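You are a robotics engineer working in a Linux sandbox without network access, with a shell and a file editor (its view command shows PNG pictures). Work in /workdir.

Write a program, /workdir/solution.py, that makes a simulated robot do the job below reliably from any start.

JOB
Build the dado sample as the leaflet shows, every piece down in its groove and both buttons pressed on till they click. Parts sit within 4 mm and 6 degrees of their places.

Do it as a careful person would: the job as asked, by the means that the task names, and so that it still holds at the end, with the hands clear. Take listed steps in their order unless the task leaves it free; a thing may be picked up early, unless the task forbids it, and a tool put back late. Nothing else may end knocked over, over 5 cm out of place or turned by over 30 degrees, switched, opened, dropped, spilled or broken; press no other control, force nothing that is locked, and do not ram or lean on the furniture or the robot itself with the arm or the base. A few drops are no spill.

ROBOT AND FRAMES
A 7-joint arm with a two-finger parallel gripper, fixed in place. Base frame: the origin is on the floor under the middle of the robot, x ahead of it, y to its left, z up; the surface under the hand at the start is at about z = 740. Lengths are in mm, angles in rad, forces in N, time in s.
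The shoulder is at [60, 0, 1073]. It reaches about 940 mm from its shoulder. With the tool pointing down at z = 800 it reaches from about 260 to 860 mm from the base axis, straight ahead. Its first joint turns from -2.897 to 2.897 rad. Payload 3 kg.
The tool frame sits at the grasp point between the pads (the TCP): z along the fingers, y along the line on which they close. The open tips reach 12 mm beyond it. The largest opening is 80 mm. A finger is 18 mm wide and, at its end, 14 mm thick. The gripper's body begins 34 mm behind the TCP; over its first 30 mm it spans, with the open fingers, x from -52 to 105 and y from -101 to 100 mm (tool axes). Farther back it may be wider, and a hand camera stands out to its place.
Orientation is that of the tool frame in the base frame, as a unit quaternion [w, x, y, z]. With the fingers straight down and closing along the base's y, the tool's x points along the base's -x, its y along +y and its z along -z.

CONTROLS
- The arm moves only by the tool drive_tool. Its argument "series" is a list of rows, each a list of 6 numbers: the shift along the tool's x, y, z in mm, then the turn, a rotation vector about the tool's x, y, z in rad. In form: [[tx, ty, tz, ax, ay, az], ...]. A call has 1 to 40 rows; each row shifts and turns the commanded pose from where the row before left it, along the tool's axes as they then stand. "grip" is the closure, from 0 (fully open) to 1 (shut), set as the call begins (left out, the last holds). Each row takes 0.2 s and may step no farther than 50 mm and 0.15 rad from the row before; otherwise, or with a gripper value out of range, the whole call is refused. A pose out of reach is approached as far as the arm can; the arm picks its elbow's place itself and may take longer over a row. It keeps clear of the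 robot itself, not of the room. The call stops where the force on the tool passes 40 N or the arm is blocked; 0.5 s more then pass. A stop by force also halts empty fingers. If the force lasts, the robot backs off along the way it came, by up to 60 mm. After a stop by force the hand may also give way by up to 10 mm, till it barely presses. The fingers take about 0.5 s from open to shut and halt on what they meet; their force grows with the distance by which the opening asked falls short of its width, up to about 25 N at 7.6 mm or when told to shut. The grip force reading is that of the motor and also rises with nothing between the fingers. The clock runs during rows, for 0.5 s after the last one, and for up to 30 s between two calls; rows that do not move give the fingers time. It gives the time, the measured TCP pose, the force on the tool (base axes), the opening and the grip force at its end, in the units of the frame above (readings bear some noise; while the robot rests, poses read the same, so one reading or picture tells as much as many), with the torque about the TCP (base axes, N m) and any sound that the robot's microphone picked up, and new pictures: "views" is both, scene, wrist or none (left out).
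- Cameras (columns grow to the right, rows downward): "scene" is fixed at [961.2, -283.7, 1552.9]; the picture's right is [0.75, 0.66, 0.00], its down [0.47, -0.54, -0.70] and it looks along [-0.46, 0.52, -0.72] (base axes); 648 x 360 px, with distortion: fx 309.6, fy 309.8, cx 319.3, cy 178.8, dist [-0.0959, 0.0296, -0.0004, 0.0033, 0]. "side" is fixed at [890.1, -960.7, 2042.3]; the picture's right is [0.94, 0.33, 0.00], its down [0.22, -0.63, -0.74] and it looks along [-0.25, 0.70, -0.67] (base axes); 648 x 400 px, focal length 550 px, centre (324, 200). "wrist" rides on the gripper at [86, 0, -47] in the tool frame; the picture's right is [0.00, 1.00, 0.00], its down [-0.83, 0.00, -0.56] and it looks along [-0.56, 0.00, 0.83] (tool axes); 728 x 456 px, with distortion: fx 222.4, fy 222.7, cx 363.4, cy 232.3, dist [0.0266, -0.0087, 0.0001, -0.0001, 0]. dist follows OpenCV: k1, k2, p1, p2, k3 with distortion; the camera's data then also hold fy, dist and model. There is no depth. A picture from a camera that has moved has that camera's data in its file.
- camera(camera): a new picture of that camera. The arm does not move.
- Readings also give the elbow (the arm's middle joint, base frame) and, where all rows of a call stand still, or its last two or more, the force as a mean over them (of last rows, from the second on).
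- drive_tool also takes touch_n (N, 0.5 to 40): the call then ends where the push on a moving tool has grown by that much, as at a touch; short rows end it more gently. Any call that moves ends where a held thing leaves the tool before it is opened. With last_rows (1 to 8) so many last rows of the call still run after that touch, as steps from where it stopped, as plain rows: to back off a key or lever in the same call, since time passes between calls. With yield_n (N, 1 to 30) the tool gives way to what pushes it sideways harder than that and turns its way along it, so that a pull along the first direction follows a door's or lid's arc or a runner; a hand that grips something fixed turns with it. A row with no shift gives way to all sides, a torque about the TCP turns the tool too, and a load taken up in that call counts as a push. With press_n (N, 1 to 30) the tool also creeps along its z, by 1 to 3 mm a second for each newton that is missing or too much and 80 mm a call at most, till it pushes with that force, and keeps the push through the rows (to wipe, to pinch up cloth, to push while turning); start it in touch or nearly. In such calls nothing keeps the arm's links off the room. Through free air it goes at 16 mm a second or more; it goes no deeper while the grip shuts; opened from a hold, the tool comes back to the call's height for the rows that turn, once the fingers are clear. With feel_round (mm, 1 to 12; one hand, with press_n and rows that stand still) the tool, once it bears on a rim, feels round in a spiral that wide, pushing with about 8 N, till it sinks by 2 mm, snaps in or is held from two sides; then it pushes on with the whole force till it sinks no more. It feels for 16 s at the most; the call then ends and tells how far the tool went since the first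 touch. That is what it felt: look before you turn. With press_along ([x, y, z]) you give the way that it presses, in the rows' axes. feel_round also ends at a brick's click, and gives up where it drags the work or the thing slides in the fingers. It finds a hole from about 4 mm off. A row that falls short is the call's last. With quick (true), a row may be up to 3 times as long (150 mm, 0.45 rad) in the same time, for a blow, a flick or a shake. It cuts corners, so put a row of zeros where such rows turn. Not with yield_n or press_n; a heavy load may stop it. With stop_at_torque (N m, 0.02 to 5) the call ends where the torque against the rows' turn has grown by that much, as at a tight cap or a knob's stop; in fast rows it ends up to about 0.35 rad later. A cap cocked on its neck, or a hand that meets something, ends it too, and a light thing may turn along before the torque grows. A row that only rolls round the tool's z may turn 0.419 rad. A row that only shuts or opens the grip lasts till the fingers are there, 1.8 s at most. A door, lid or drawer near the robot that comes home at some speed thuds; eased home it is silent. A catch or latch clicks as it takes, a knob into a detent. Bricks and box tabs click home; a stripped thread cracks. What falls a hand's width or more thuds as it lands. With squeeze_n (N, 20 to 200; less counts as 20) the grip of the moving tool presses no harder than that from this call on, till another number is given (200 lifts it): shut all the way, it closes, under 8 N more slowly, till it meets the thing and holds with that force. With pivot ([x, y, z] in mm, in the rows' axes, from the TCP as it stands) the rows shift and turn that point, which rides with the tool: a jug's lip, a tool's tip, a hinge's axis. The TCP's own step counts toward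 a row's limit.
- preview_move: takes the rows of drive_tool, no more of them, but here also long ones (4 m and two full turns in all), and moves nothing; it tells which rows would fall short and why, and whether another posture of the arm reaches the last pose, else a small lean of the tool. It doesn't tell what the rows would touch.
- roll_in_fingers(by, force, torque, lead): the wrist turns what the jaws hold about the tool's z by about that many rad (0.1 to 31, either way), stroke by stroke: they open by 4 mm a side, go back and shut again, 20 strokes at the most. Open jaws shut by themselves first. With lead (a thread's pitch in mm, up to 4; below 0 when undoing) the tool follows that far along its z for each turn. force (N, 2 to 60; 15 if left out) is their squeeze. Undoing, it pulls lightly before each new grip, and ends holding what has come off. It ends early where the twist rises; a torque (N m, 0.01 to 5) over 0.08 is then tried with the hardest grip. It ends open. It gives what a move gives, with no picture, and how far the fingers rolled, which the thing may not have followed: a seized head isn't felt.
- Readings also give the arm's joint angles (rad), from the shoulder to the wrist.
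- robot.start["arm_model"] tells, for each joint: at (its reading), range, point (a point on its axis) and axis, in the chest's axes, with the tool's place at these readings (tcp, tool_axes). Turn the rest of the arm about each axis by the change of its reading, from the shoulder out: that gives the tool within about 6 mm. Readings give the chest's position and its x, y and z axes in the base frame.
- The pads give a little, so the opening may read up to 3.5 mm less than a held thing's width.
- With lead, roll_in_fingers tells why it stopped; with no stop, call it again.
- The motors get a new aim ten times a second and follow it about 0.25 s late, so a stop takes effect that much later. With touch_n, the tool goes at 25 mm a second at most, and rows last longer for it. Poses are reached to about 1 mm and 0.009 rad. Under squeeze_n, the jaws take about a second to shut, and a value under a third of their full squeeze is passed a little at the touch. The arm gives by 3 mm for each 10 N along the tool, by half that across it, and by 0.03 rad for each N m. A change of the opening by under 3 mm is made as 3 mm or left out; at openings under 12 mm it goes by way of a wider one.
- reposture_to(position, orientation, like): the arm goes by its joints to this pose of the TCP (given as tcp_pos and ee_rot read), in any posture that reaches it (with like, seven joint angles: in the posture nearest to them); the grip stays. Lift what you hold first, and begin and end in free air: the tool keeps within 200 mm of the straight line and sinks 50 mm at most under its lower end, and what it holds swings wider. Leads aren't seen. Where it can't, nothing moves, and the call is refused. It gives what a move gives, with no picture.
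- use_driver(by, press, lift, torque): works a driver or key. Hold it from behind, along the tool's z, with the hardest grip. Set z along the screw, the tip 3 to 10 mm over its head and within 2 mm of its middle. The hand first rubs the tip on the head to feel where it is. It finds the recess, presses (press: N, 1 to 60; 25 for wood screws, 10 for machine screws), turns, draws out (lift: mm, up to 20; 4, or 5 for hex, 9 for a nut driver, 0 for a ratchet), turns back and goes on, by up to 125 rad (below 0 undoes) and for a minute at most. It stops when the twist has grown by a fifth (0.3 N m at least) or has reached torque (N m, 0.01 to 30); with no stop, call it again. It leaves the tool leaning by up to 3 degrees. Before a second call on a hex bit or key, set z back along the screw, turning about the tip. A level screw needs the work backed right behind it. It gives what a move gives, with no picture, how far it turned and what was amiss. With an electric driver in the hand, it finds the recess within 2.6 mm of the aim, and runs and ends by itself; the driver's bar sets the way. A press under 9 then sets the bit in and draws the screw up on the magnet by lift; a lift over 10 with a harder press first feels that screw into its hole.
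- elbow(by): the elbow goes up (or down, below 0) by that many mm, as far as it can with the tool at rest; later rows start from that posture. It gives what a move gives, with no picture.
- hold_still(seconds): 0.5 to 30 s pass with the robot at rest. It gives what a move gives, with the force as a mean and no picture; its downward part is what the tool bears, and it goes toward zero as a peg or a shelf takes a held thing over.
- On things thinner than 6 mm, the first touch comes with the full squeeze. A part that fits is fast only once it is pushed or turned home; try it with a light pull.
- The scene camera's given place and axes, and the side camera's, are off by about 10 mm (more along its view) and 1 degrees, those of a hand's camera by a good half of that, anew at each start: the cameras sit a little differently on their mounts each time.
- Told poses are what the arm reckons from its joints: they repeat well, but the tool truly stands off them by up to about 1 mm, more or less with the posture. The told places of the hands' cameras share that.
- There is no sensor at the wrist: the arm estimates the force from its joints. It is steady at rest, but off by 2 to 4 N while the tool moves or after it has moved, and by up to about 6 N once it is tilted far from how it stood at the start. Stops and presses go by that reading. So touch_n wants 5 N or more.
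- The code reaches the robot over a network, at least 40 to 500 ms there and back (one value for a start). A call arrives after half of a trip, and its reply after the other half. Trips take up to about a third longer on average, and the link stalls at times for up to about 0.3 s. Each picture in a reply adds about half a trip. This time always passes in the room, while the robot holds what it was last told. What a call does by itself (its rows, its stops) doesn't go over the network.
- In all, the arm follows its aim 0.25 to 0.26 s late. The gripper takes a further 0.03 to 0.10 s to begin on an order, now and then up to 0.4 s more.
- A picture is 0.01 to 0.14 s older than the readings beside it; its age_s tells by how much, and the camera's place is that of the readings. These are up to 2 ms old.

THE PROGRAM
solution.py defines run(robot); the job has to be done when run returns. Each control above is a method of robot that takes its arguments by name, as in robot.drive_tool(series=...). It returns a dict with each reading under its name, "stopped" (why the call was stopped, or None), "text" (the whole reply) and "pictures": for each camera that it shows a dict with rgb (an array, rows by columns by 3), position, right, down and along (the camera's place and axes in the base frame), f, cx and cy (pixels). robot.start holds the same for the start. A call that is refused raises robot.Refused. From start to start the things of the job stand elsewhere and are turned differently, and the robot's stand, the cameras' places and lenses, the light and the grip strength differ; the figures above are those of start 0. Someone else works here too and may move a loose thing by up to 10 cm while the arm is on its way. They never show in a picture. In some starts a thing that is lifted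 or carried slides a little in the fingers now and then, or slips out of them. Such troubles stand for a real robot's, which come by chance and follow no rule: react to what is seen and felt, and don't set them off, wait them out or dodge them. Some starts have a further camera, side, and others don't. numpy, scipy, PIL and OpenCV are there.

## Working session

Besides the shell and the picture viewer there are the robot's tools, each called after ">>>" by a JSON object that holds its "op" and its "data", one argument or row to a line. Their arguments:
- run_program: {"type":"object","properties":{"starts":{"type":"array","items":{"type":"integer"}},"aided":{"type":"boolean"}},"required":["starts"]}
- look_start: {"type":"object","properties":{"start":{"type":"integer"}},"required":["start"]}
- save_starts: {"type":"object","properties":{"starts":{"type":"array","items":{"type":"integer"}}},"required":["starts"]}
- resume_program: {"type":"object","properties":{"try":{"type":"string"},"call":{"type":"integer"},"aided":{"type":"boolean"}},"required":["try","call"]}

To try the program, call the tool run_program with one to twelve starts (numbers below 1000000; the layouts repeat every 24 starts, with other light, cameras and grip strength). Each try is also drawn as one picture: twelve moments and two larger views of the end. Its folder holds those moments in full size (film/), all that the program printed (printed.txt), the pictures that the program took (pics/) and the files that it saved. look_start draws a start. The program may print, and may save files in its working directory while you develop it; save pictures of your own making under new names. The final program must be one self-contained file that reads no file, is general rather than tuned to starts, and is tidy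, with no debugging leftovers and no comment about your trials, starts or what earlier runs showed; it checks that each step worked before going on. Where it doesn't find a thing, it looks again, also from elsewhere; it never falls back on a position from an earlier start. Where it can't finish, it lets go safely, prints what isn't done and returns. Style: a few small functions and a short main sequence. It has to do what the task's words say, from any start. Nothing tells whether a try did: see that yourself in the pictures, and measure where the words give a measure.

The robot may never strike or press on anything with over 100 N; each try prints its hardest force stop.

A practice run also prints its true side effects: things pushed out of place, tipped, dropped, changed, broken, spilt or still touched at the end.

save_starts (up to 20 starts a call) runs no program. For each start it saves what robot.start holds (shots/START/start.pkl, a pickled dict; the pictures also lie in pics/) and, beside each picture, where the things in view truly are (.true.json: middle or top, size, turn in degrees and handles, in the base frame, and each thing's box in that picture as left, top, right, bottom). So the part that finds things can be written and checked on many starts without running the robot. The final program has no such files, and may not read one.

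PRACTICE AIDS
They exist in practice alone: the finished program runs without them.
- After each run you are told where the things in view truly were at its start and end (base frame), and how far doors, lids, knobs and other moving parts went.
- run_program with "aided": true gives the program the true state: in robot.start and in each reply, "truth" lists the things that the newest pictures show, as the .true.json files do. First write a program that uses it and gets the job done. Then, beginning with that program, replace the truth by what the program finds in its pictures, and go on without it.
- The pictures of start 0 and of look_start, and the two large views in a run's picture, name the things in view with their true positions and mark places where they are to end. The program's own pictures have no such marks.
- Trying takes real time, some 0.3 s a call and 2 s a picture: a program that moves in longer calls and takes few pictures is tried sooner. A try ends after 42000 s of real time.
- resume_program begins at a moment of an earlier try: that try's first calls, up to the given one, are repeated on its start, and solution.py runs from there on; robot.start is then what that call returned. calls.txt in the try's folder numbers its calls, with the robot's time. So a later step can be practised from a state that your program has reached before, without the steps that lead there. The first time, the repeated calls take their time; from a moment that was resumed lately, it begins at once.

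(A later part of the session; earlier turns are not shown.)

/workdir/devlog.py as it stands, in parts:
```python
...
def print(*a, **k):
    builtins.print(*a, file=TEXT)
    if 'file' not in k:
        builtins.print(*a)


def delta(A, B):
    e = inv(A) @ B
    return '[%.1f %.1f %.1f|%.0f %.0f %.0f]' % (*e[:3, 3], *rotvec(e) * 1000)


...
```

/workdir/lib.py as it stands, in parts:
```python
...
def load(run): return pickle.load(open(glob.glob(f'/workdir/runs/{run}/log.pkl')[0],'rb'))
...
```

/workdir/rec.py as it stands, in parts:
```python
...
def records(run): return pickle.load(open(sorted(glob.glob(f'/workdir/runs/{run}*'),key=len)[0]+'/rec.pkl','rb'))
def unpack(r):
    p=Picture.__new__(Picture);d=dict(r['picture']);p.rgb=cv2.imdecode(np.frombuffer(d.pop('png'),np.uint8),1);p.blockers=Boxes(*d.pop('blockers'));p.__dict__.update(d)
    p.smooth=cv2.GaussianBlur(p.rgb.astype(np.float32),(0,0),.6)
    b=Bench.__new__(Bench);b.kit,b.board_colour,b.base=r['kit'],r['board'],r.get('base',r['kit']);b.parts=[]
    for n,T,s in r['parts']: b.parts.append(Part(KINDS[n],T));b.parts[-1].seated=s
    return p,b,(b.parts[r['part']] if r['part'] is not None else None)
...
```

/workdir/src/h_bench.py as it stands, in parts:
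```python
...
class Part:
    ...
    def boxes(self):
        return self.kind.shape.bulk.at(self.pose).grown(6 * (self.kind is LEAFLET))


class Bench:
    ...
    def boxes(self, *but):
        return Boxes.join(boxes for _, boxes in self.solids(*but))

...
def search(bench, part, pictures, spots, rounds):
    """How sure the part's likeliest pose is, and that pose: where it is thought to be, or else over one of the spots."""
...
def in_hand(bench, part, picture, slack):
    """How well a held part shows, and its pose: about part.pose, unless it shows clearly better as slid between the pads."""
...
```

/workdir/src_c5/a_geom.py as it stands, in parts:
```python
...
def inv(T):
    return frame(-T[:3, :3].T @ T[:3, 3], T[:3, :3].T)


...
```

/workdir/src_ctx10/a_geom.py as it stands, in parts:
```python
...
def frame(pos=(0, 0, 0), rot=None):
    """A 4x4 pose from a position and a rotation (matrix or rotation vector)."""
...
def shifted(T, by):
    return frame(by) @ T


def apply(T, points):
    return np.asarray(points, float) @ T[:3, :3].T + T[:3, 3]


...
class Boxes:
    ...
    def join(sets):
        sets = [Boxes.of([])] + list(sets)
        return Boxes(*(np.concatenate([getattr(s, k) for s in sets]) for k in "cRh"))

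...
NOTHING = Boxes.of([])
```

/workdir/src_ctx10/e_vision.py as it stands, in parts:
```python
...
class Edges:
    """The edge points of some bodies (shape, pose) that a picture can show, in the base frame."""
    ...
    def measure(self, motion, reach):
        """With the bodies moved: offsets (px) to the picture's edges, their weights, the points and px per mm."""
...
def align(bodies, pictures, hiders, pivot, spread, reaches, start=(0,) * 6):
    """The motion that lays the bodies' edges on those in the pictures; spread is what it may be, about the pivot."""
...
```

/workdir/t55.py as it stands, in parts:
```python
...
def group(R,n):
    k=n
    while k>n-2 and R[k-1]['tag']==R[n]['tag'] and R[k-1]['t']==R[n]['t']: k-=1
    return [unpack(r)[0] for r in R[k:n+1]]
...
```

```bash
cd /workdir && cat > t67.py <<'EOF'
# in_hand regression
from rec import *
rng=np.random.default_rng(1)
for run in sys.argv[1:]:
    R=records(run);n=0;bad=0;miss=0;t0=time.time();ms={}
    for k,r in enumerate(R):
        if r['tag']!='held' or R[k-1]['tag']=='held': continue
        p,b,part=unpack(r);T=part.pose.copy();n+=1
        m,pose=in_hand(b,part,p,.8);d=np.linalg.norm(apply(pose,part.kind.shape.corners)-apply(T,part.kind.shape.corners),axis=1).max()
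        ms.setdefault(part.kind.name[:4],[]).append(round(m,2))
        if d>1.0 or m<.25: print('  ',run,k,part.kind.name,'kept: merit %.2f moved %.1f'%(m,d),b.note);bad+=1
        off=p.tool@frame((rng.normal(0,3),0,rng.choice((-1,1))*rng.uniform(3,9)),rng.normal(0,.03 if part.kind.long else .08)*Y)@inv(p.tool)
        part.pose=off@T
        m,pose=in_hand(b,part,p,.8);d=np.linalg.norm(apply(pose,part.kind.shape.corners)-apply(T,part.kind.shape.corners),axis=1).max()
        if d>1.5: print('  ',run,k,part.kind.name,'slid',delta(np.eye(4),inv(p.tool)@off@p.tool),'merit %.2f left %.1f'%(m,d),b.note);miss+=1
    print(run,n,'bad',bad,'missed',miss,'%.0fs'%(time.time()-t0),{k:(min(v),max(v)) for k,v in ms.items()},flush=True)
EOF
export OMP_NUM_THREADS=1; (python t67.py 030_start0 030_start7 030_start19 > o1.txt 2>&1 &) ; timeout 570 python t67.py 030_start1 030_start11 030_start20 > o2.txt 2>&1; sleep 20; cat o1.txt o2.txt | cut -c1-220
```

```text
   030_start0 12 skirting board slid [2.7 -0.0 5.5|0 -16 0] merit 0.38 left 4.2 0.21/0.23 0.42/0.38 [-2.5 0.0 -3.2|-0 -7 0]
   030_start0 16 post slid [1.7 -0.0 3.2|-0 2 -0] merit 0.48 left 3.0 0.49/0.48 0.60/0.56 [-1.7 0.0 -3.2|1 -2 -0]
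   030_start0 27 beadboard slid [-1.4 0.0 -3.8|0 -23 -0] merit 0.32 left 5.4 0.49/0.32 0.59/0.38 [1.6 0.1 16.9|0 30 0]
   030_start0 29 plinth block slid [-2.3 0.0 -4.6|0 1 0] merit 0.18 left 4.9 0.27/0.18 0.43/0.31 [1.2 -0.1 4.0|0 95 -0]
   030_start0 34 plinth block slid [-0.8 0.0 -8.9|-0 -217 -0] merit 0.34 left 7.1 0.05/0.07 0.44/0.34 [7.1 -0.0 9.5|0 34 -0]
   030_start0 76 beadboard slid [0.5 0.0 -6.8|0 -98 -0] merit 0.32 left 13.7 0.43/0.32 0.50/0.35 [-10.6 0.5 8.9|-4 -61 -0]
   030_start0 80 beadboard slid [-2.0 0.0 8.0|0 -8 0] merit 0.49 left 8.2 0.57/0.49 0.45/0.36 [4.7 0.2 1.2|-2 -170 0]
   030_start0 84 beadboard slid [0.3 0.0 -7.5|0 -41 -0] merit 0.42 left 8.6 0.47/0.42 0.43/0.34 [-8.9 0.5 8.8|-4 -122 -0]
   030_start0 92 beadboard slid [2.2 0.0 4.1|-0 70 -0] merit 0.48 left 4.3 0.46/0.34 0.63/0.48 [0.4 -0.0 -4.6|-1 -123 0]
   030_start0 96 beadboard slid [-3.2 0.0 8.3|0 -100 -0] merit 0.45 left 16.6 0.39/0.24 0.61/0.45 [6.1 -0.0 6.3|-2 24 -0]
   030_start0 100 beadboard slid [-0.9 -0.0 3.0|0 22 0] merit 0.44 left 3.9 0.48/0.44 0.53/0.46 [1.2 0.1 -3.1|0 -21 0]
   030_start0 115 chair rail slid [0.7 -0.0 7.8|0 -49 -0] merit 0.47 left 6.3 -0.01/0.03 0.52/0.47 [-7.4 0.0 -7.8|-0 49 0]
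   030_start0 122 button slid [0.8 -0.0 -8.4|-0 -65 -0] merit 0.09 left 8.9 0.06/0.09 0.37/0.29 [-0.6 -0.0 8.4|0 162 0]
   030_start0 127 button kept: merit 0.18 moved 0.7 0.23/0.18 0.25/0.21 [-0.8 0.0 -0.8|-0 47 -0]
   030_start0 127 button slid [2.3 0.0 -3.1|-0 72 -0] merit 0.14 left 5.1 0.19/0.14 0.25/0.20 [-1.9 -0.0 1.7|0 -44 -0]
030_start0 22 bad 1 missed 14 20s {'shoe': (np.float64(0.51), np.float64(0.51)), 'skir': (np.float64(0.44), np.float64(0.44)), 'post': (np.float64(0.57), np.float64(0.63)), 'bead': (np.float64(0.46), np.float64(0.55)), '
   030_start7 16 post slid [-3.6 -0.0 -8.0|-0 -51 -0] merit 0.26 left 10.3 0.36/0.26 0.41/0.31 [4.4 0.0 -3.5|-1 19 0]
   030_start7 27 beadboard slid [2.6 0.0 3.0|-0 -21 0] merit 0.34 left 4.6 0.55/0.34 0.65/0.44 [-2.3 0.1 -3.2|-0 19 0]
   030_start7 29 plinth block slid [3.2 0.0 -3.6|-0 -11 0] merit 0.38 left 2.1 0.27/0.20 0.52/0.38 [-4.7 -0.1 4.3|1 58 -0]
   030_start7 36 beadboard slid [0.1 0.0 -6.9|0 -52 -0] merit 0.36 left 1.5 0.35/0.21 0.57/0.36 [-1.0 -0.3 7.5|1 64 -0]
   030_start7 47 beadboard slid [5.3 0.0 4.5|0 -55 -0] merit 0.38 left 8.1 0.44/0.38 0.56/0.47 [-6.6 0.0 -3.9|0 47 0]
   030_start7 54 beadboard slid [0.4 -0.0 7.2|0 3 -0] merit 0.35 left 7.1 0.45/0.35 0.47/0.34 [-0.4 0.1 -8.0|-1 -44 0]
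   030_start7 58 beadboard slid [0.0 -0.0 5.5|-0 38 -0] merit 0.37 left 7.3 0.46/0.37 0.37/0.25 [-2.8 -0.2 0.7|3 -372 -0]
   030_start7 62 beadboard slid [-3.1 -0.0 -8.0|-0 -122 -0] merit 0.22 left 19.7 0.27/0.22 0.38/0.30 [4.1 0.1 5.1|1 0 0]
   030_start7 66 beadboard slid [-7.4 0.0 5.7|-0 204 -0] merit 0.55 left 7.6 0.45/0.34 0.70/0.55 [7.4 0.0 2.1|0 -231 0]
   030_start7 98 beadboard slid [-3.0 0.0 -4.7|-0 -67 0] merit 0.36 left 10.9 0.49/0.36 0.46/0.30 [5.0 0.0 10.1|1 -246 0]
   030_start7 102 beadboard slid [-1.5 0.0 -6.5|-0 43 0] merit 0.56 left 2.0 0.57/0.44 0.72/0.56 [0.8 0.0 6.8|0 -56 0]
   030_start7 118 beadboard slid [-1.2 0.0 -7.6|-0 -68 0] merit 0.51 left 5.6 0.55/0.41 0.68/0.51 [0.8 0.0 3.6|0 45 0]
   030_start7 135 beadboard slid [-1.0 0.0 7.1|-0 1 -0] merit 0.40 left 7.2 0.45/0.40 0.32/0.28 [6.1 0.3 0.7|-2 -198 -0]
   030_start7 150 chair rail slid [-0.2 -0.0 -7.7|0 -13 -0] merit 0.44 left 7.2 -0.04/0.02 0.48/0.44 [-6.9 0.0 7.8|0 13 -0]
   030_start7 157 button slid [-0.7 0.0 3.9|0 -93 0] merit 0.06 left 5.2 0.18/0.06 0.28/0.13 [-3.7 -0.0 1.8|0 -23 0]
   030_start7 162 button kept: merit 0.16 moved 0.7 0.22/0.16 0.22/0.15 [-0.4 -0.0 0.8|0 -170 0]
   030_start7 162 button slid [2.5 -0.0 4.8|0 -84 -0] merit 0.03 left 6.3 0.03/0.03 0.21/0.14 [-2.5 -0.0 -4.3|0 -82 0]
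030_start7 22 bad 1 missed 16 22s {'shoe': (np.float64(0.41), np.float64(0.41)), 'skir': (np.float64(0.4), np.float64(0.4)), 'post': (np.float64(0.51), np.float64(0.51)), 'bead': (np.float64(0.36), np.float64(0.56)), 'pl
   030_start19 16 button slid [0.5 -0.0 -8.8|0 -0 0] merit 0.05 left 9.3 -0.00/0.05 0.46/0.31 [0.5 0.1 8.1|-0 26 0]
   030_start19 18 shoe moulding kept: merit 0.37 moved 3.6 0.27/0.27 0.42/0.37 [-1.7 0.2 0.3|-0 16 2]
   030_start19 18 shoe moulding slid [2.7 0.0 4.9|-0 7 -0] merit 0.35 left 4.2 0.07/0.10 0.39/0.35 [-4.5 0.2 -4.1|-0 10 2]
   030_start19 30 post slid [0.6 0.0 6.8|-0 -6 0] merit 0.44 left 6.3 0.50/0.44 0.61/0.53 [-0.3 0.1 -7.2|3 4 0]
   030_start19 52 beadboard slid [0.5 0.0 9.0|-0 4 -0] merit 0.42 left 7.7 0.59/0.42 0.60/0.42 [2.1 -0.0 -5.2|1 -37 -0]
   030_start19 54 plinth block slid [2.6 0.0 -6.6|-0 -62 0] merit 0.43 left 5.0 0.42/0.30 0.61/0.43 [-1.4 0.0 10.0|-0 -9 0]
   030_start19 59 plinth block slid [0.3 -0.0 -7.6|-0 -37 0] merit 0.37 left 3.9 0.20/0.16 0.52/0.37 [2.5 0.0 6.1|-0 -34 0]
   030_start19 66 beadboard slid [3.7 0.0 -5.2|-0 -217 0] merit 0.51 left 8.1 0.39/0.31 0.59/0.51 [-3.6 0.0 -0.1|-1 184 -0]
   030_start19 71 beadboard slid [0.1 0.0 -6.4|-0 13 0] merit 0.43 left 7.4 0.52/0.43 0.47/0.35 [2.8 0.0 6.7|1 -244 0]
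   030_start19 79 beadboard kept: merit 0.54 moved 1.4 0.61/0.54 0.42/0.35 [7.1 0.0 -1.7|1 -298 0]
   030_start19 79 beadboard slid [6.1 0.0 -4.7|-0 -54 0] merit 0.52 left 8.7 0.58/0.52 0.41/0.33 [1.9 0.0 -0.5|0 -284 0]
   030_start19 83 beadboard slid [-0.1 0.0 3.5|0 149 0] merit 0.48 left 14.9 0.44/0.36 0.57/0.48 [2.6 -0.0 -7.7|-1 -276 -0]
   030_start19 89 beadboard slid [-2.9 -0.0 6.2|-0 -52 -0] merit 0.53 left 10.3 0.64/0.53 0.69/0.57 [-0.0 0.0 -5.0|-1 35 0]
   030_start19 93 beadboard slid [-0.7 0.0 4.1|0 -11 -0] merit 0.60 left 4.5 0.72/0.60 0.67/0.53 [-1.2 0.0 6.4|-0 74 0]
   030_start19 98 beadboard slid [-3.5 -0.0 8.7|-0 -27 0] merit 0.45 left 15.5 0.35/0.32 0.48/0.45 [9.0 0.4 5.4|-3 28 0]
   030_start19 129 beadboard slid [0.2 -0.0 -3.9|0 60 -0] merit 0.46 left 8.2 0.49/0.46 0.52/0.49 [3.6 0.1 0.3|-1 -70 0]
   030_start19 135 top rail kept: merit 0.40 moved 2.1 0.27/0.26 0.45/0.40 [-1.9 0.0 -0.1|0 -3 -0]
   030_start19 135 top rail slid [-1.0 -0.0 -3.3|0 -16 -0] merit 0.40 left 2.1 0.25/0.21 0.45/0.40 [-0.9 0.0 3.2|0 13 -0]
   030_start19 144 chair rail slid [-3.8 0.0 -6.2|0 -34 -0] merit 0.45 left 10.3 0.05/0.08 0.49/0.45 [-6.3 -0.0 6.2|-0 37 1]
   030_start19 151 button kept: merit 0.16 moved 1.0 0.21/0.16 0.26/0.20 [-2.5 0.0 0.6|0 23 0]
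   030_start19 151 button slid [-2.2 0.0 -7.8|0 -32 0] merit 0.12 left 8.5 0.12/0.12 0.26/0.20 [0.1 -0.0 8.3|0 54 0]
   030_start19 163 button kept: merit 0.23 moved 0.0 0.30/0.23 0.30/0.23 [-0.3 0.0 -0.3|-0 83 -0]
   030_start19 163 button slid [-6.1 0.0 8.6|0 21 0] merit 0.04 left 10.5 0.10/0.04 0.23/0.20 [2.2 0.0 -9.4|-0 177 -0]
030_start19 24 bad 5 missed 18 18s {'plin': (np.float64(0.44), np.float64(0.52)), 'butt': (np.float64(0.16), np.float64(0.3)), 'shoe': (np.float64(0.37), np.float64(0.37)), 'skir': (np.float64(0.46), np.float64(0.46)), '
   030_start1 20 beadboard slid [2.7 0.0 5.5|-0 -43 -0] merit 0.44 left 6.0 0.62/0.44 0.69/0.50 [-2.9 -0.1 -5.6|0 45 -0]
   030_start1 22 button kept: merit 0.14 moved 0.1 0.23/0.14 0.26/0.17 [-1.0 -0.0 1.0|0 -25 0]
   030_start1 22 button slid [1.7 0.0 3.2|0 2 0] merit 0.02 left 3.8 0.07/0.02 0.18/0.13 [-1.4 -0.0 -0.3|0 -310 0]
   030_start1 48 plinth block slid [0.6 -0.0 -6.1|-0 169 -0] merit 0.45 left 2.8 0.17/0.15 0.57/0.45 [-3.7 -0.0 7.1|-0 -108 0]
   030_start1 55 plinth block slid [-3.3 -0.0 7.7|-0 163 0] merit 0.36 left 4.4 0.36/0.24 0.53/0.36 [2.2 0.1 -4.0|-1 -81 1]
   030_start1 65 beadboard slid [0.5 -0.0 -6.8|0 -98 0] merit 0.42 left 13.9 0.51/0.42 0.55/0.45 [1.4 -0.2 7.7|3 -39 0]
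   030_start1 69 beadboard slid [-2.0 0.0 8.0|0 -8 -0] merit 0.52 left 8.5 0.60/0.52 0.61/0.51 [7.1 -0.0 -3.3|1 -52 0]
   030_start1 73 beadboard slid [0.3 0.0 -7.5|0 -41 -0] merit 0.47 left 9.4 0.58/0.47 0.68/0.56 [-1.1 -0.1 7.8|1 53 0]
   030_start1 86 beadboard slid [1.8 0.0 -7.7|-0 -65 -0] merit 0.42 left 10.9 0.54/0.42 0.57/0.42 [4.3 0.0 6.5|2 -118 0]
   030_start1 90 beadboard slid [2.2 -0.0 4.1|0 70 -0] merit 0.40 left 11.0 0.56/0.40 0.61/0.43 [-3.3 -0.1 3.4|1 -87 -0]
   030_start1 94 beadboard slid [-3.2 0.0 8.3|-0 -100 -0] merit 0.45 left 11.5 0.53/0.34 0.66/0.45 [1.6 0.0 2.6|-0 112 -0]
   030_start1 98 beadboard slid [-0.9 0.0 3.0|0 22 -0] merit 0.55 left 4.1 0.59/0.55 0.65/0.58 [0.7 -0.1 -2.8|1 -12 0]
   030_start1 116 chair rail slid [0.7 0.0 7.8|-0 -49 0] merit 0.47 left 11.9 0.00/0.04 0.51/0.47 [10.7 -0.1 -7.5|0 52 1]
   030_start1 123 button slid [0.8 -0.0 -8.4|0 -65 0] merit 0.07 left 9.1 0.03/0.07 0.34/0.27 [-0.6 -0.0 8.4|0 -14 0]
   030_start1 128 button slid [2.3 -0.0 -3.1|-0 72 0] merit 0.17 left 4.9 0.23/0.17 0.35/0.26 [-3.3 -0.0 3.4|0 -100 0]
030_start1 22 bad 1 missed 14 18s {'bead': (np.float64(0.47), np.float64(0.6)), 'butt': (np.float64(0.14), np.float64(0.3)), 'shoe': (np.float64(0.51), np.float64(0.51)), 'skir': (np.float64(0.48), np.float64(0.48)), 'po
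   030_start11 11 plinth block slid [-1.0 -0.0 8.3|-0 -36 0] merit 0.36 left 5.2 0.33/0.24 0.49/0.36 [3.9 -0.1 -4.7|0 -68 -0]
   030_start11 16 beadboard slid [2.3 0.0 7.6|-0 -130 0] merit 0.36 left 11.5 0.31/0.27 0.45/0.36 [1.5 0.3 3.0|-1 106 0]
   030_start11 18 beadboard slid [-3.6 0.0 -8.0|0 -51 -0] merit 0.46 left 8.4 0.30/0.20 0.64/0.46 [8.8 0.3 1.1|-1 40 0]
   030_start11 24 button kept: merit 0.13 moved 0.2 0.23/0.13 0.24/0.13 [-1.2 0.0 0.3|-0 17 -0]
   030_start11 24 button slid [-0.0 -0.0 -4.9|0 37 -0] merit 0.06 left 5.5 0.09/0.06 0.25/0.14 [0.2 0.0 5.5|-0 -122 -0]
   030_start11 35 beadboard slid [2.6 0.0 3.0|-0 -21 -0] merit 0.32 left 4.7 0.52/0.32 0.60/0.40 [-3.7 -0.1 -2.6|-0 31 -0]
   030_start11 37 skirting board slid [3.2 -0.0 -3.6|0 -4 0] merit 0.15 left 6.1 0.11/0.15 0.39/0.29 [13.2 -0.0 3.6|-0 4 -0]
   030_start11 69 beadboard slid [0.0 0.0 5.5|-0 38 0] merit 0.45 left 3.2 0.50/0.35 0.63/0.45 [3.1 0.2 -6.6|0 -54 0]
   030_start11 103 beadboard slid [-1.5 0.0 -6.5|0 43 -0] merit 0.47 left 8.0 0.56/0.47 0.68/0.57 [0.8 0.1 6.7|1 -36 -1]
   030_start11 108 beadboard slid [-1.2 0.0 -7.6|-0 -68 0] merit 0.36 left 12.1 0.47/0.36 0.48/0.32 [0.5 0.4 11.6|-5 -281 -0]
   030_start11 112 beadboard slid [-1.0 0.0 7.1|-0 1 -0] merit 0.45 left 7.1 0.52/0.45 0.48/0.38 [5.4 0.3 4.3|-3 -261 -0]
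   030_start11 116 beadboard slid [-3.4 0.0 -4.3|0 -4 -0] merit 0.51 left 9.4 0.50/0.40 0.63/0.51 [4.0 -0.0 12.5|-1 -33 -0]
   030_start11 120 beadboard slid [-0.2 0.0 -7.7|-0 -34 -0] merit 0.47 left 9.1 0.59/0.47 0.66/0.51 [1.3 -0.0 16.1|-1 -12 -0]
   030_start11 124 beadboard slid [-0.7 0.0 3.9|-0 -93 0] merit 0.48 left 11.2 0.62/0.48 0.62/0.45 [3.6 -0.0 2.9|-2 4 -0]
   030_start11 128 beadboard slid [2.5 0.0 4.8|-0 -84 -0] merit 0.55 left 5.2 0.58/0.42 0.71/0.55 [-2.9 0.0 0.6|1 89 -0]
   030_start11 164 beadboard slid [0.5 0.0 -8.8|0 -0 -0] merit 0.40 left 8.6 0.46/0.40 0.48/0.41 [-4.5 0.4 11.5|-3 -163 -1]
   030_start11 170 top rail slid [2.7 -0.0 4.9|0 7 0] merit 0.12 left 7.9 0.08/0.12 0.25/0.26 [-3.2 0.0 -4.8|-0 -4 -2]
   030_start11 179 chair rail slid [2.1 0.0 4.2|0 59 -0] merit 0.47 left 9.7 0.05/0.04 0.55/0.47 [-11.5 0.1 -4.3|-0 -59 -1]
   030_start11 191 button kept: merit 0.23 moved 0.2 0.35/0.23 0.40/0.28 [-0.7 0.0 0.4|0 -12 0]
   030_start11 191 button slid [0.3 -0.0 -6.0|0 14 0] merit 0.05 left 5.9 0.08/0.05 0.42/0.31 [-1.2 -0.0 6.3|0 35 0]
   030_start11 196 button kept: merit 0.20 moved 0.5 0.35/0.20 0.46/0.28 [0.2 -0.0 -1.5|0 -18 -0]
   030_start11 196 button slid [-5.0 -0.0 4.7|-0 -94 -0] merit 0.32 left 2.7 0.24/0.11 0.48/0.32 [4.3 0.0 -5.7|-0 -1 0]
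   030_start11 201 button slid [1.9 -0.0 4.3|-0 39 0] merit 0.09 left 5.4 0.07/0.09 0.31/0.20 [-10.9 0.0 1.4|-0 -301 -0]
   030_start11 206 button slid [0.5 -0.0 9.0|0 4 0] merit 0.04 left 8.9 0.07/0.04 0.42/0.25 [-2.4 0.0 -8.7|-0 59 -0]
030_start11 31 bad 3 missed 21 31s {'plin': (np.float64(0.41), np.float64(0.6)), 'bead': (np.float64(0.42), np.float64(0.61)), 'butt': (np.float64(0.13), np.float64(0.32)), 'skir': (np.float64(0.26), np.float64(0.51)), '
   030_start20 33 beadboard slid [1.6 -0.0 -6.6|0 146 0] merit 0.35 left 4.4 0.21/0.10 0.54/0.35 [-6.0 -0.3 8.6|0 -124 0]
   030_start20 35 plinth block slid [6.1 0.0 -4.7|-0 -54 -0] merit 0.17 left 7.4 0.32/0.17 0.51/0.32 [-2.5 0.1 13.6|0 -200 0]
   030_start20 40 plinth block slid [-0.1 0.0 3.5|-0 149 -0] merit 0.51 left 5.6 0.35/0.25 0.65/0.51 [-5.3 -0.0 -3.8|0 -2 -0]
   030_start20 48 plinth block slid [-2.9 -0.0 6.2|0 -52 0] merit 0.39 left 5.1 0.29/0.15 0.52/0.39 [5.5 -0.0 -3.8|0 -40 0]
   030_start20 55 beadboard slid [-0.7 -0.0 4.1|0 -11 -0] merit 0.30 left 4.9 0.50/0.30 0.62/0.41 [0.8 -0.2 -4.2|0 13 -0]
   030_start20 57 plinth block slid [-3.5 0.0 8.7|-0 -27 0] merit 0.35 left 1.8 0.18/0.08 0.49/0.35 [5.1 -0.0 -9.3|0 -11 -0]
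   030_start20 70 beadboard slid [0.2 -0.0 -3.9|-0 60 -0] merit 0.46 left 6.6 0.43/0.33 0.58/0.46 [-1.4 0.1 -0.6|-0 -86 0]
   030_start20 75 beadboard slid [-1.0 -0.0 -3.3|0 -42 0] merit 0.35 left 6.9 0.45/0.35 0.49/0.38 [-0.6 0.1 4.5|-1 -2 0]
   030_start20 79 beadboard slid [-3.8 -0.0 -6.2|0 -91 -0] merit 0.35 left 44.4 0.33/0.27 0.46/0.35 [2.6 -0.1 9.4|2 -298 0]
   030_start20 83 beadboard slid [-2.2 0.0 -7.8|-0 -32 0] merit 0.35 left 9.9 0.42/0.35 0.48/0.41 [0.7 0.1 8.9|0 4 0]
   030_start20 87 beadboard slid [-6.1 0.0 8.6|-0 21 -0] merit 0.45 left 10.9 0.58/0.45 0.63/0.46 [11.8 0.0 -6.6|-0 -175 -0]
   030_start20 91 beadboard slid [-4.2 0.0 3.6|0 -90 -0] merit 0.60 left 4.7 0.58/0.39 0.79/0.60 [1.5 0.1 -2.7|-1 72 -0]
   030_start20 95 beadboard slid [0.3 0.0 -4.6|-0 16 -0] merit 0.47 left 4.8 0.61/0.47 0.71/0.55 [-5.9 0.1 6.3|-0 36 -0]
   030_start20 110 beadboard slid [-4.8 -0.0 6.9|-0 -123 -0] merit 0.26 left 20.1 0.29/0.26 0.32/0.29 [2.5 -0.0 -4.4|1 -2 0]
   030_start20 116 top rail slid [1.9 0.0 5.6|-0 10 0] merit 0.08 left 6.0 0.08/0.08 0.21/0.18 [-2.1 0.1 -1.9|-0 53 0]
   030_start20 125 chair rail slid [-1.0 0.0 -3.1|0 -22 -0] merit 0.41 left 8.3 0.11/0.10 0.46/0.41 [-7.1 0.1 3.5|-0 27 -1]
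   030_start20 132 button kept: merit 0.09 moved 0.3 0.12/0.09 0.21/0.14 [-8.2 0.0 5.6|-0 185 -0]
   030_start20 132 button slid [2.0 0.0 -5.5|-0 -70 -0] merit 0.02 left 6.1 0.04/0.02 0.21/0.14 [-5.9 0.0 7.8|-0 57 -0]
   030_start20 137 button kept: merit 0.18 moved 0.5 0.23/0.18 0.26/0.20 [-2.6 0.0 1.2|-0 -15 -0]
   030_start20 137 button slid [0.2 -0.0 -3.1|0 -69 0] merit 0.03 left 3.1 0.08/0.03 0.25/0.20 [-2.6 0.0 4.5|-0 24 -0]
030_start20 22 bad 2 missed 18 17s {'shoe': (np.float64(0.42), np.float64(0.42)), 'skir': (np.float64(0.47), np.float64(0.47)), 'post': (np.float64(0.5), np.float64(0.53)), 'bead': (np.float64(0.32), np.float64(0.58)), '
```

```bash
cd /workdir && cat > t68.py <<'EOF'
import re,glob,numpy as np
for f in sorted(glob.glob('runs/02[459]_*/log.txt')+glob.glob('runs/030_*/log.txt')):
    L=open(f).read().split('\n');plan=''
    for l in L:
        if ' plan ' in l: plan=re.search(r'lean \S+',l).group(0) if 'lean' in l else ''
        m=re.search(r' held (\w+)[ \w]*? (\d\.\d\d) \[(\S+) (\S+) (\S+)\|(\S+) (\S+) (\S+)\]',l)
        if m:
            v=np.array([float(x) for x in m.groups()[2:]])
            if np.abs(v[:3]).max()>2.2 or abs(v[4])>45: print(f[5:-8],l.split()[2],m.group(1),m.group(2),v[[0,2,4]],plan)
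EOF
python t68.py | head -70; grep -h "Trying again\|Going on" runs/030_*/log.txt | sort | uniq -c | sort -rn
```

```text
024_start12 #25 shoe 0.27 [-1.4  2.5 16. ] lean 0/0
024_start12 #35 shoe 0.34 [-1.5  2.3  6. ] lean 0/0
024_start3 #18 skirt 0.30 [-0.6  2.5 12. ] lean 0/0
024_start3 #130 butto 0.22 [ -9.5   5.8 118. ] lean 0/-0
024_start4 #108 butto 0.26 [ -2.6   0.9 -11. ] lean 0/0
024_start7 #33 shoe 0.47 [0.2 2.4 8. ] lean 0/-0
024_start7 #101 beadb 0.49 [-1.   3.6  1. ] lean 0/0
024_start7 #136 plint 0.38 [-0.5  2.9 -1. ] lean -45/-45
024_start7 #161 plint 0.48 [ 2.5  1.3 16. ] lean -45/-45
024_start7 #199 plint 0.45 [1.8 3.1 2. ] lean -45/-45
025_start0 #59 beadb 0.33 [ -7.2 -11.4 -15. ] lean 0/0
025_start0 #72 beadb 0.42 [  5.6  16.3 -96. ] lean 0/0
025_start0 #110 beadb 0.32 [  9.2 -12.9  14. ] lean 10/10
025_start0 #123 beadb 0.38 [-12.3  14.5  -5. ] lean 10/10
025_start14 #13 shoe 0.46 [ 5.7  1.  -4. ] lean 0/0
025_start14 #16 shoe 0.53 [-6.7 -0.1  3. ] lean 0/0
025_start14 #61 beadb 0.37 [-5.1 -8.3 63. ] lean 0/0
025_start14 #74 beadb 0.57 [  3.1   9.9 -60. ] lean 0/0
025_start14 #82 beadb 0.33 [ -9.2 -10.9 157. ] lean 0/0
025_start14 #95 beadb 0.59 [   6.6   12.6 -137. ] lean 0/0
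025_start14 #103 beadb 0.33 [ -9.3 -10.2 158. ] lean 0/0
025_start14 #116 beadb 0.60 [   7.1   12.  -141. ] lean 0/0
025_start15 #11 plint 0.47 [-0.1  6.1  8. ] lean 0/0
025_start15 #39 plint 0.60 [-0.5  6.1 17. ] lean 0/0
025_start19 #35 shoe 0.36 [ 4.6  0.4 -2. ] lean 0/0
025_start7 #92 plint 0.43 [  0.3  -2.3 -15. ] lean -45/-45
029_start11 #98 beadb 0.41 [-1.3 15.1 -6. ] lean -0/0
029_start13 #41 plint 0.41 [  3.3  -1.6 -22. ] lean -35/-35
029_start20 #47 plint 0.46 [ 2.7 -1.8 25. ] lean -35/-35
029_start20 #53 plint 0.52 [-2.3  1.2 14. ] lean -35/-35
030_start11 #78 plint 0.60 [-0.5  4.4 -2. ] lean 0/0
030_start11 #84 plint 0.44 [ 2.5 -1.2 26. ] lean -35/-35
030_start12 #45 plint 0.49 [ -0.3   2.7 -52. ] lean -27/-27
030_start16 #92 plint 0.35 [ 3.3 -2.  24. ] lean -35/-35
030_start16 #94 plint 0.38 [-4.1  2.1 36. ] lean -35/-35
030_start19 #102 beadb 0.43 [-3.5  7.3 -5. ] lean 10/10
030_start19 #122 beadb 0.48 [   9.1   -2.4 -140. ] lean 10/10
030_start20 #40 plint 0.41 [  4.3   4.2 -74. ] lean -35/-35
030_start7 #20 post 0.48 [0.1 2.3 4. ] lean 0/0
      7 Trying again: the beadboard doesn't come up
      6 Trying again: there is no way to take the beadboard
      5 Trying again: there is no way to look at the shoe moulding
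      5 Trying again: the beadboard doesn't go in
      3 Trying again: there is no way to take the button
      3 Trying again: the fingers don't get round the beadboard
      2 Trying again: the held thing left the tool; the commanded pose is now the measured one
      2 Trying again: stopped in row 9: the held thing left the tool; the commanded pose is now the measured one
      2 Trying again: a button isn't to be found
      1 Trying again: there is no way for the arm
      1 Trying again: the skirting board doesn't come up
      1 Trying again: the post doesn't come up
      1 Trying again: the plinth block has slid too far in the fingers
      1 Trying again: the plinth block doesn't come up
      1 Trying again: the fingers don't get round the shoe moulding
      1 Trying again: the beadboard doesn't get down to its rest
      1 Trying again: stopped in row 8: the held thing left the tool; the commanded pose is now the measured one
      1 Trying again: stopped in row 3: the held thing left the tool; the commanded pose is now the measured one
      1 Trying again: a part has left the fingers
```

```bash
cd /workdir && for f in runs/030_*/log.txt; do if grep -q "doesn't go in" $f; then echo $f; grep -n "doesn't go in" $f; fi; done; grep -B34 "doesn't go in" runs/030_start19/log.txt | cut -c1-175 | head -40
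```

```text
runs/030_start11/log.txt
296:Trying again: the beadboard doesn't go in
runs/030_start12/log.txt
162:Trying again: the beadboard doesn't go in
runs/030_start16/log.txt
259:Trying again: the beadboard doesn't go in
runs/030_start19/log.txt
240:Trying again: the beadboard doesn't go in
runs/030_start7/log.txt
184:Trying again: the beadboard doesn't go in
2498 1334 #105 held beadb 0.38 [-0.1 -0.0 0.0|-0 -0 0] 0.43/0.38 0.37/0.32 [-1.4 -0.0 0.9|-0 42 0] base 0.38 [1.0 0.6 -0.0|-0 0 -4] [0.8 -0.2 0.4|-3 1 5]
2540 1347    peck beadb 140 [0.5 1.3] [0.8 1.5 142.1|-0 -4 4] -> [0.1 1.0 132.8|-0 -4 4] 132.9 True
2544 1348 #106 held beadb 0.38 [-0.1 0.0 0.0|-0 -0 0] 0.43/0.38 0.46/0.41 [-0.1 -0.0 0.4|-0 -13 0] base 0.32 [0.8 0.6 0.0|-0 0 -4] [0.5 -0.4 0.3|-4 2 4]
2574 1357    peck beadb 140 [ 0.6 -1.4] [0.6 -1.5 143.1|-2 -2 1] -> [0.2 -1.3 133.1|-2 -2 1] 133.1 True
2579 1358 #107 held beadb 0.39 [-0.1 -0.0 0.0|-0 -0 0] 0.43/0.39 0.40/0.35 [0.5 -0.0 -8.0|0 -21 0] base 0.35 [0.6 0.6 0.0|-0 0 -4] [0.2 -0.4 0.3|-2 5 5]
2644 1379    peck beadb 140 [-1.4  0.7] [-1.2 1.1 142.4|-1 -2 1] -> [-1.8 1.1 132.5|-1 -2 1] 132.5 True
2649 1380 #108 held beadb 0.39 [-0.1 -0.0 0.0|-0 -0 0] 0.45/0.39 0.49/0.43 [1.3 -0.0 0.6|1 -49 0] base 0.35 [0.8 0.5 -0.0|-0 0 -2] [0.6 -0.3 0.5|-2 2 4]
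2673 1386    peck beadb 140 [1.6 0.5] [1.6 0.5 143.0|-1 1 2] -> [1.2 0.5 133.0|-3 0 2] 133.0 True
2678 1387 #109 held beadb 0.41 [-0.1 -0.0 0.0|-0 -0 0] 0.45/0.41 0.43/0.40 [0.2 -0.0 -4.9|1 -25 0] base 0.30 [0.6 0.6 0.0|-0 -0 -2] [0.2 -0.5 0.3|-2 2 1]
2715 1397    peck beadb 140 [-0.9 -1.5] [-0.8 -1.5 142.7|-2 -2 1] -> [-1.2 -1.2 132.7|-2 -2 1] 132.7 True
2720 1398 #110 held beadb 0.38 [-0.0 -0.0 0.0|-0 -0 0] 0.42/0.38 0.42/0.37 [3.3 -0.0 -8.8|1 -45 0] base 0.41 [0.8 0.6 -0.0|-0 0 -4] [0.6 -0.3 0.6|-4 2 5]
2740 1404    peck beadb 140 [-0.4  1.8] [0.1 1.9 142.3|-2 -2 3] -> [-0.7 2.0 133.1|-2 -2 3] 133.2 True
2745 1405 #111 held beadb 0.39 [-0.0 -0.0 0.0|-0 -0 0] 0.45/0.39 0.41/0.36 [-0.5 -0.0 -7.8|1 -6 0] base 0.35 [1.9 0.7 -0.0|-0 0 -3] [1.5 -0.5 0.7|-3 3 4]
2772 1412    peck beadb 140 [ 1.5 -1.1] [1.9 -1.3 142.6|-4 3 1] -> [2.1 -1.8 133.7|-3 -1 0] 133.7 True
2777 1413 #112 held beadb 0.35 [-0.1 0.1 -0.0|-1 -0 -0] 0.38/0.35 0.41/0.38 [-1.9 0.3 -2.4|-2 -123 -0] base 0.35 [1.1 0.6 0.0|-0 0 -4] [0.8 -0.2 0.3|-1 4 5]
2802 1425    peck beadb 140 [-1.9 -0.2] [-1.7 -0.2 142.5|-3 -1 3] -> [-1.7 0.1 132.9|-3 -7 3] 133.0 True
2806 1426 #113 held beadb 0.34 [-0.0 -0.0 -0.0|-0 -0 -0] 0.39/0.34 0.38/0.33 [-1.1 -0.1 -6.8|1 -7 0] base 0.41 [0.5 0.4 0.0|-0 0 -3] [0.3 -0.3 0.3|-3 2 4]
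2825 1434    peck beadb 140 [1.3 1.5] [1.6 1.8 141.9|1 4 -0] -> [1.0 1.7 133.3|1 4 -0] 133.4 True
2829 1434 #114 held beadb 0.37 [-0.0 0.0 0.0|-1 -0 -0] 0.41/0.37 0.47/0.42 [6.1 0.4 -2.9|-1 -20 0] base 0.41 [0.8 0.6 -0.0|-0 0 -3] [0.6 -0.4 0.5|-3 2 4]
2851 1441    peck beadb 140 [ 0.1 -2.1] [0.5 -1.9 142.6|-1 5 0] -> [-0.2 -1.8 133.4|-0 3 0] 133.5 True
2856 1442 #115 held beadb 0.34 [-0.0 -0.0 0.0|-1 -0 -0] 0.38/0.34 0.41/0.36 [2.8 0.1 -6.2|-1 -155 -0] base 0.42 [0.8 0.5 -0.0|-0 0 -4] [0.3 -0.1 0.7|-5 1 5]
2883 1456    peck beadb 140 [-1.5  1.5] [-1.3 1.4 142.8|-0 2 1] -> [-1.5 1.5 133.4|-0 2 1] 133.4 True
2886 1456 #116 held beadb 0.36 [-0.0 -0.0 -0.0|-0 -0 -0] 0.41/0.36 0.44/0.39 [4.3 0.3 -2.0|-1 -16 0] base 0.44 [0.3 0.5 0.0|-0 0 -2] [-0.0 -0.3 0.2|-2 2 4]
2903 1462    peck beadb 140 [ 2.2 -0.1] [2.4 -0.1 143.1|-1 4 -0] -> [1.6 -0.1 133.5|-1 4 -0] 133.6 True
2910 1463 #117 held beadb 0.35 [-0.0 -0.0 0.0|-0 -0 -0] 0.39/0.35 0.38/0.33 [2.3 -0.1 -8.0|1 -45 0] base 0.36 [1.2 0.7 0.0|-0 0 -3] [1.1 -0.5 0.5|-3 2 4]
2932 1470    peck beadb 140 [-1.7 -1.4] [-1.4 -1.5 142.1|-1 4 1] -> [-1.7 -1.0 133.3|-1 4 1] 133.4 True
2936 1470 #118 held beadb 0.36 [0.0 -0.0 0.0|-0 0 -0] 0.40/0.36 0.43/0.38 [1.2 0.1 2.9|-1 -194 -0] base 0.47 [0.3 0.6 0.0|-0 -0 -4] [-0.3 -0.1 0.5|-5 3 5]
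2951 1476    peck beadb 140 [0.3 2.3] [0.7 2.5 142.2|-1 4 1] -> [-0.1 2.6 133.6|-1 4 1] 133.6 True
2955 1477 #119 held beadb 0.39 [-0.0 -0.0 0.0|-0 0 -0] 0.44/0.39 0.42/0.36 [2.5 -0.1 0.6|2 -97 0] base 0.39 [0.3 0.5 0.0|-0 -0 -2] [-0.1 -0.5 0.3|-2 2 3]
2984 1486    peck beadb 140 [ 1.3 -1.9] [1.9 -1.9 142.3|-2 4 -1] -> [1.2 -1.5 133.4|-2 4 -1] 133.5 True
2990 1487 #120 held beadb 0.38 [0.0 -0.0 0.0|-0 0 -0] 0.43/0.38 0.41/0.36 [-0.2 0.0 0.8|-1 19 -0] base 0.38 [0.8 0.7 0.0|-0 0 -4] [0.6 -0.4 0.4|-3 2 5]
3020 1501    peck beadb 140 [-2.3  0.5] [-2.0 0.8 142.0|-2 3 1] -> [-2.3 0.4 133.2|-3 5 1] 133.4 True
3024 1502 #121 held beadb 0.35 [-0.0 -0.0 -0.0|-0 -0 -0] 0.40/0.35 0.39/0.35 [1.7 -0.1 0.7|2 -83 0] base 0.40 [0.3 0.6 0.0|-0 -0 -3] [-0.1 -0.4 0.2|-3 2 4]
3072 1516    peck beadb 140 [2.1 1.2] [2.5 1.5 142.2|-3 4 1] -> [1.7 1.7 133.4|-3 6 0] 133.5 True
Trying again: the beadboard doesn't go in
```

```bash
cd /workdir && cat src/e_vision.py | sed -n 60,179p
```

```text
            way = np.moveaxis(rays[window] @ boxes.R[k], 2, 0) + 1e-9
            middle, half = -starts[k][:, None, None] / way, boxes.h[k][:, None, None] / np.abs(way)
            enter = (middle - half).max(0)
            hit = (enter < (middle + half).min(0)) & (enter > 0) & (enter < depth[window])
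            depth[window][hit], number[window][hit] = enter[hit], 3 * k + (middle - half).argmax(0)[hit]
        return (image.repeat(2, 0).repeat(2, 1)[:self.size[1], :self.size[0]] for image in (depth, number))

    def edge_near(self, px, normal, reach):
        """The distance along the normal to the likeliest edge, and that edge's strength (0: none)."""
        steps = np.arange(-reach - 1, reach + 1.01, 0.5)
        side = normal[:, ::-1] * (1, -1)
        line = px[:, None] + steps[:, None] * normal[:, None]
        colour = sum(sample(self.smooth, line + k * side[:, None]) for k in (-1, 0, 1)) / 3
        slope = np.linalg.norm(colour[:, 2:] - colour[:, :-2], axis=2)
        before, peak, after = slope[:, :-2], slope[:, 1:-1], slope[:, 2:]
        strength = peak / (0.05 * colour.mean((1, 2))[:, None] + 3) * ((peak >= before) & (peak > after))
        k = (np.minimum(strength, 3) ** 0.7 * np.exp(-(steps[2:-2] / reach) ** 2)).argmax(1)
        before, peak, after, strength = (a[np.arange(len(k)), k] for a in (before, peak, after, strength))
        shift = 0.25 * (after - before) / np.maximum(2 * peak - before - after, 1e-6)
        return steps[2:-2][k] + np.clip(shift, -0.25, 0.25), strength


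class Edges:
    """The edge points of some bodies (shape, pose) that a picture can show, in the base frame."""

    def __init__(self, picture, bodies, hiders=NOTHING, of_hand=False):
        self.picture, eye, rows = picture, picture.pose[:3, 3], []
        for shape, pose in bodies:
            index = np.flatnonzero(picture.project(apply(pose, shape.points))[1])
            index = shape.facing(apply(inv(pose), eye), index)
            rows.append(np.c_[apply(pose, shape.points[index]), shape.ways[index] @ pose[:3, :3].T])
        rows = np.concatenate(rows)
        hiders = Boxes.join([hiders, NOTHING if of_hand else picture.blockers, *(shape.solid.at(pose) for shape, pose in bodies)])
        rows = rows[~hiders.hides(eye, rows[:, :3])]
        self.points, self.ways = rows[:, :3], rows[:, 3:]

    def measure(self, motion, reach):
        """With the bodies moved: offsets (px) to the picture's edges, their weights, the points and px per mm."""
        points = apply(motion, self.points)
        px = self.picture.project(points)[0]
        slopes = np.stack([self.picture.project(points + 0.1 * e)[0] - px for e in np.eye(3)], 2) / 0.1
        tangent = np.einsum("nij,nj->ni", slopes, self.ways @ motion[:3, :3].T)
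        normal = unit(tangent[:, ::-1] * (1, -1) + 1e-9)
        offset, strength = self.picture.edge_near(px, normal, reach)
        weight = np.clip(strength - 0.6, 0, 1.5) / 1.5 / (1 + (offset / (0.3 * reach)) ** 2) ** 2
        return offset, weight, points, np.einsum("ni,nij->nj", normal, slopes)


def rates(pivot, points, push):
    """How the offsets change with a shift along and a turn about the pivot's axes."""
    push = push @ pivot[:3, :3]
    return np.c_[push, np.cross(apply(inv(pivot), points), push)]


def nudge(step):
    return frame(step[:3], step[3:])


def improve(total, spread, J, offset, weight):
    """A least-squares step for unknowns that have moved by total so far and are known to within spread."""
    stiff = 1 / np.asarray(spread, float) ** 2
    return np.linalg.solve(J.T @ (J * weight[:, None]) + np.diag(stiff), J.T @ (weight * offset) - stiff * total)


def align(bodies, pictures, hiders, pivot, spread, reaches, start=(0,) * 6):
    """The motion that lays the bodies' edges on those in the pictures; spread is what it may be, about the pivot."""
    edges = [Edges(picture, bodies, hiders) for picture in pictures]
    total = np.array(start, float)
    motion = pivot @ nudge(total) @ inv(pivot)
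    for reach in reaches:
        offset, weight, points, push = map(np.concatenate, zip(*(e.measure(motion, reach) for e in edges)))
        total += improve(total, spread, rates(motion @ pivot, points, push), offset, weight)
        motion = pivot @ nudge(total) @ inv(pivot)
    return motion


def calibrate(pictures, kit):
    """From pictures with open fingers: the correction of the camera's seat, the kit's pose, and how well it then shows."""
    told, total = [picture.pose for picture in pictures], np.zeros(12)
    spread = (10, 10, 10, 0.02, 0.02, 0.02, 30, 30, 0.5, 0.001, 0.001, 0.05)
    for shapes, reaches, tip_reaches in (([BOARD], (30, 30, 24, 20, 16, 12, 10, 8, 6, 4), ()), ([FITTINGS, BASE], (4, 3, 3, 2), ()),
                                         ([FITTINGS, BASE], (4, 4, 3, 3, 2, 2, 1.5, 1.5), (16, 12, 8, 6, 4, 3, 2, 2))):
        pose = kit @ nudge(total[6:])
        edges = [Edges(picture, [(shape, pose) for shape in shapes]) for picture in pictures]
        tips = [Edges(picture, [(OPEN_TIPS, picture.tool)], of_hand=True) for picture in pictures]
        for reach, tip_reach in itertools.zip_longest(reaches, tip_reaches):
            now, rows = kit @ nudge(total[6:]), []
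            for e in edges:
                offset, weight, points, push = e.measure(now @ inv(pose), reach)
                rows.append((np.c_[-rates(e.picture.pose, points, push), rates(now, points, push)], offset, weight))
            shown = np.concatenate([row[2] for row in rows]).mean()
            for e in tips if tip_reach else ():
                offset, weight, points, push = e.measure(np.eye(4), tip_reach)
                rows.append((np.c_[-rates(e.picture.pose, points, push), np.zeros((len(points), 6))], offset, 4 * weight))
            total += improve(total, spread, *map(np.concatenate, zip(*rows)))
            for picture, T in zip(pictures, told):
                picture.pose = T @ nudge(total[:6])
    for picture, T in zip(pictures, told):
        picture.pose = T
    return nudge(total[:6]), kit @ nudge(total[6:]), shown


def register(picture, fixed, loose, hiders, slack, reaches):
    """How well all shows, the motion that lays all bodies on the picture's edges, and that of the loose ones on top of it."""
    groups, total = [Edges(picture, bodies, hiders) for bodies in (fixed, loose)], np.zeros(12)
    spread, pivots = [0.5] * 3 + [0.0015] * 3 + [slack, slack, 1e-3, 1e-5, 1e-5, slack / 200], (picture.tool, loose[0][1])
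    common = own = np.eye(4)
    for reach in reaches:
        rows = []
        for edges, motion, is_loose in zip(groups, (common, common @ own), (0, 1)):
            offset, weight, points, push = edges.measure(motion, reach)
            rows.append((np.c_[rates(pivots[0], points, push), is_loose * rates(pivots[1], points, push)], offset, weight))
        total += improve(total, spread, *map(np.concatenate, zip(*rows)))
        common, own = (pivot @ nudge(part) @ inv(pivot) for pivot, part in zip(pivots, total.reshape(2, 6)))
    return weight.sum() / (len(weight) + 100), common, own


def support(bodies, pictures, hiders=NOTHING, reach=2.5):
    """For each edge point of the bodies that a picture can show, how well it does show (0 to 1)."""
    return np.concatenate([Edges(p, bodies, hiders).measure(np.eye(4), reach)[1] for p in pictures])
```

```bash
cd /workdir && cat > t69.py <<'EOF'
# downward-slide statistic
from rec import *
rng=np.random.default_rng(1)
def lev(shape,pose,picture,hiders):
    _,w,_,push=Edges(picture,[(shape,pose)],hiders).measure(np.eye(4),2.5)
    k=np.abs(push[:,2]);return w@k/(k.sum()+10),w.sum()/(len(w)+30)
out=[]
for run in sys.argv[2:]:
    R=records(run)
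    for k,r in enumerate(R):
        if r['tag']!='held' or R[k-1]['tag']=='held': continue
        p,b,part=unpack(r);T=part.pose.copy();shape=part.kind.shape;hiders=b.boxes(part)
        a,c=(len(Edges(p,[part.body],x).points) for x in (hiders,NOTHING))
        if a<.6*c: continue
        T0=p.tool@frame((rng.normal(0,.4),0,0),rng.normal(0,.006)*Y)@inv(p.tool)@T
        rows=[]
        for s in range(-16,21,2):
            pose=shifted(T0,-s*Z)
            pose=align([(shape,pose)],[p],hiders,p.tool,(.8,.2,.8,.002,.0056+.015*part.kind.long,.002),(4,3,3,2,1.5))@pose
            rows.append((s,(T[2,3]-pose[2,3]),*lev(shape,pose,p,hiders)))
        out.append((run,k,part.kind.name[:4],np.array(rows)))
pickle.dump(out,open(sys.argv[1],'wb'))
EOF
export OMP_NUM_THREADS=1; python t69.py cache/s1.pkl 030_start{0,7,19,9,12,13,15} & python t69.py cache/s2.pkl 030_start{1,11,20,16,17} 029_start{6,21}; wait; cat > t70.py <<'EOF'
import pickle,numpy as np,collections
O=pickle.load(open('cache/s1.pkl','rb'))+pickle.load(open('cache/s2.pkl','rb'))
for col,name in ((3,'plain'),(2,'level')):
  for margin in (0.04,0.08,0.12,.16):
    st=collections.defaultdict(lambda:np.zeros(4));fa=[]
    for run,k,kind,A in O:
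        for up in (0,4,8,14):
            B=A[(A[:,0]>=-up)&(A[:,0]<=20-up)]
            j=(B[:,col]+margin*(B[:,0]==-up)).argmax();ok=abs(B[j,1])<1.3
            st[kind]+=(up==0,up==0 and not ok,up>0,up>0 and not ok)
            if up==0 and not ok: fa.append('%s#%d:%.0f'%(run[9:],k,B[j,1]))
    print(name,margin,' '.join('%s %d/%d %d/%d'%(k,v[1],v[0],v[3],v[2]) for k,v in st.items()))
    if margin==.08: print('     ',' '.join(fa))
EOF
python t70.py
```

```text
plain 0.04 shoe 1/13 8/39 skir 1/14 7/42 post 1/28 3/84 bead 2/134 65/402 plin 2/48 8/144 top  0/12 0/36 chai 0/11 0/33 butt 0/32 12/96
plain 0.08 shoe 1/13 8/39 skir 1/14 8/42 post 1/28 7/84 bead 0/134 165/402 plin 0/48 10/144 top  0/12 0/36 chai 0/11 0/33 butt 0/32 13/96
      9#17:2 16#8:10 16#27:2
plain 0.12 shoe 0/13 8/39 skir 0/14 11/42 post 0/28 22/84 bead 0/134 289/402 plin 0/48 16/144 top  0/12 0/36 chai 0/11 0/33 butt 0/32 19/96
plain 0.16 shoe 0/13 9/39 skir 0/14 18/42 post 0/28 48/84 bead 0/134 353/402 plin 0/48 29/144 top  0/12 1/36 chai 0/11 0/33 butt 0/32 36/96
level 0.04 shoe 2/13 11/39 skir 0/14 6/42 post 1/28 3/84 bead 5/134 18/402 plin 1/48 6/144 top  0/12 0/36 chai 0/11 0/33 butt 0/32 9/96
level 0.08 shoe 0/13 11/39 skir 0/14 7/42 post 1/28 3/84 bead 4/134 18/402 plin 0/48 6/144 top  0/12 0/36 chai 0/11 0/33 butt 0/32 9/96
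      7#66:4 19#98:6 11#128:5 16#27:2 16#132:6
level 0.12 shoe 0/13 12/39 skir 0/14 7/42 post 1/28 3/84 bead 4/134 21/402 plin 0/48 6/144 top  0/12 0/36 chai 0/11 0/33 butt 0/32 9/96
level 0.16 shoe 0/13 12/39 skir 0/14 9/42 post 1/28 3/84 bead 4/134 23/402 plin 0/48 9/144 top  0/12 0/36 chai 0/11 0/33 butt 0/32 10/96
```

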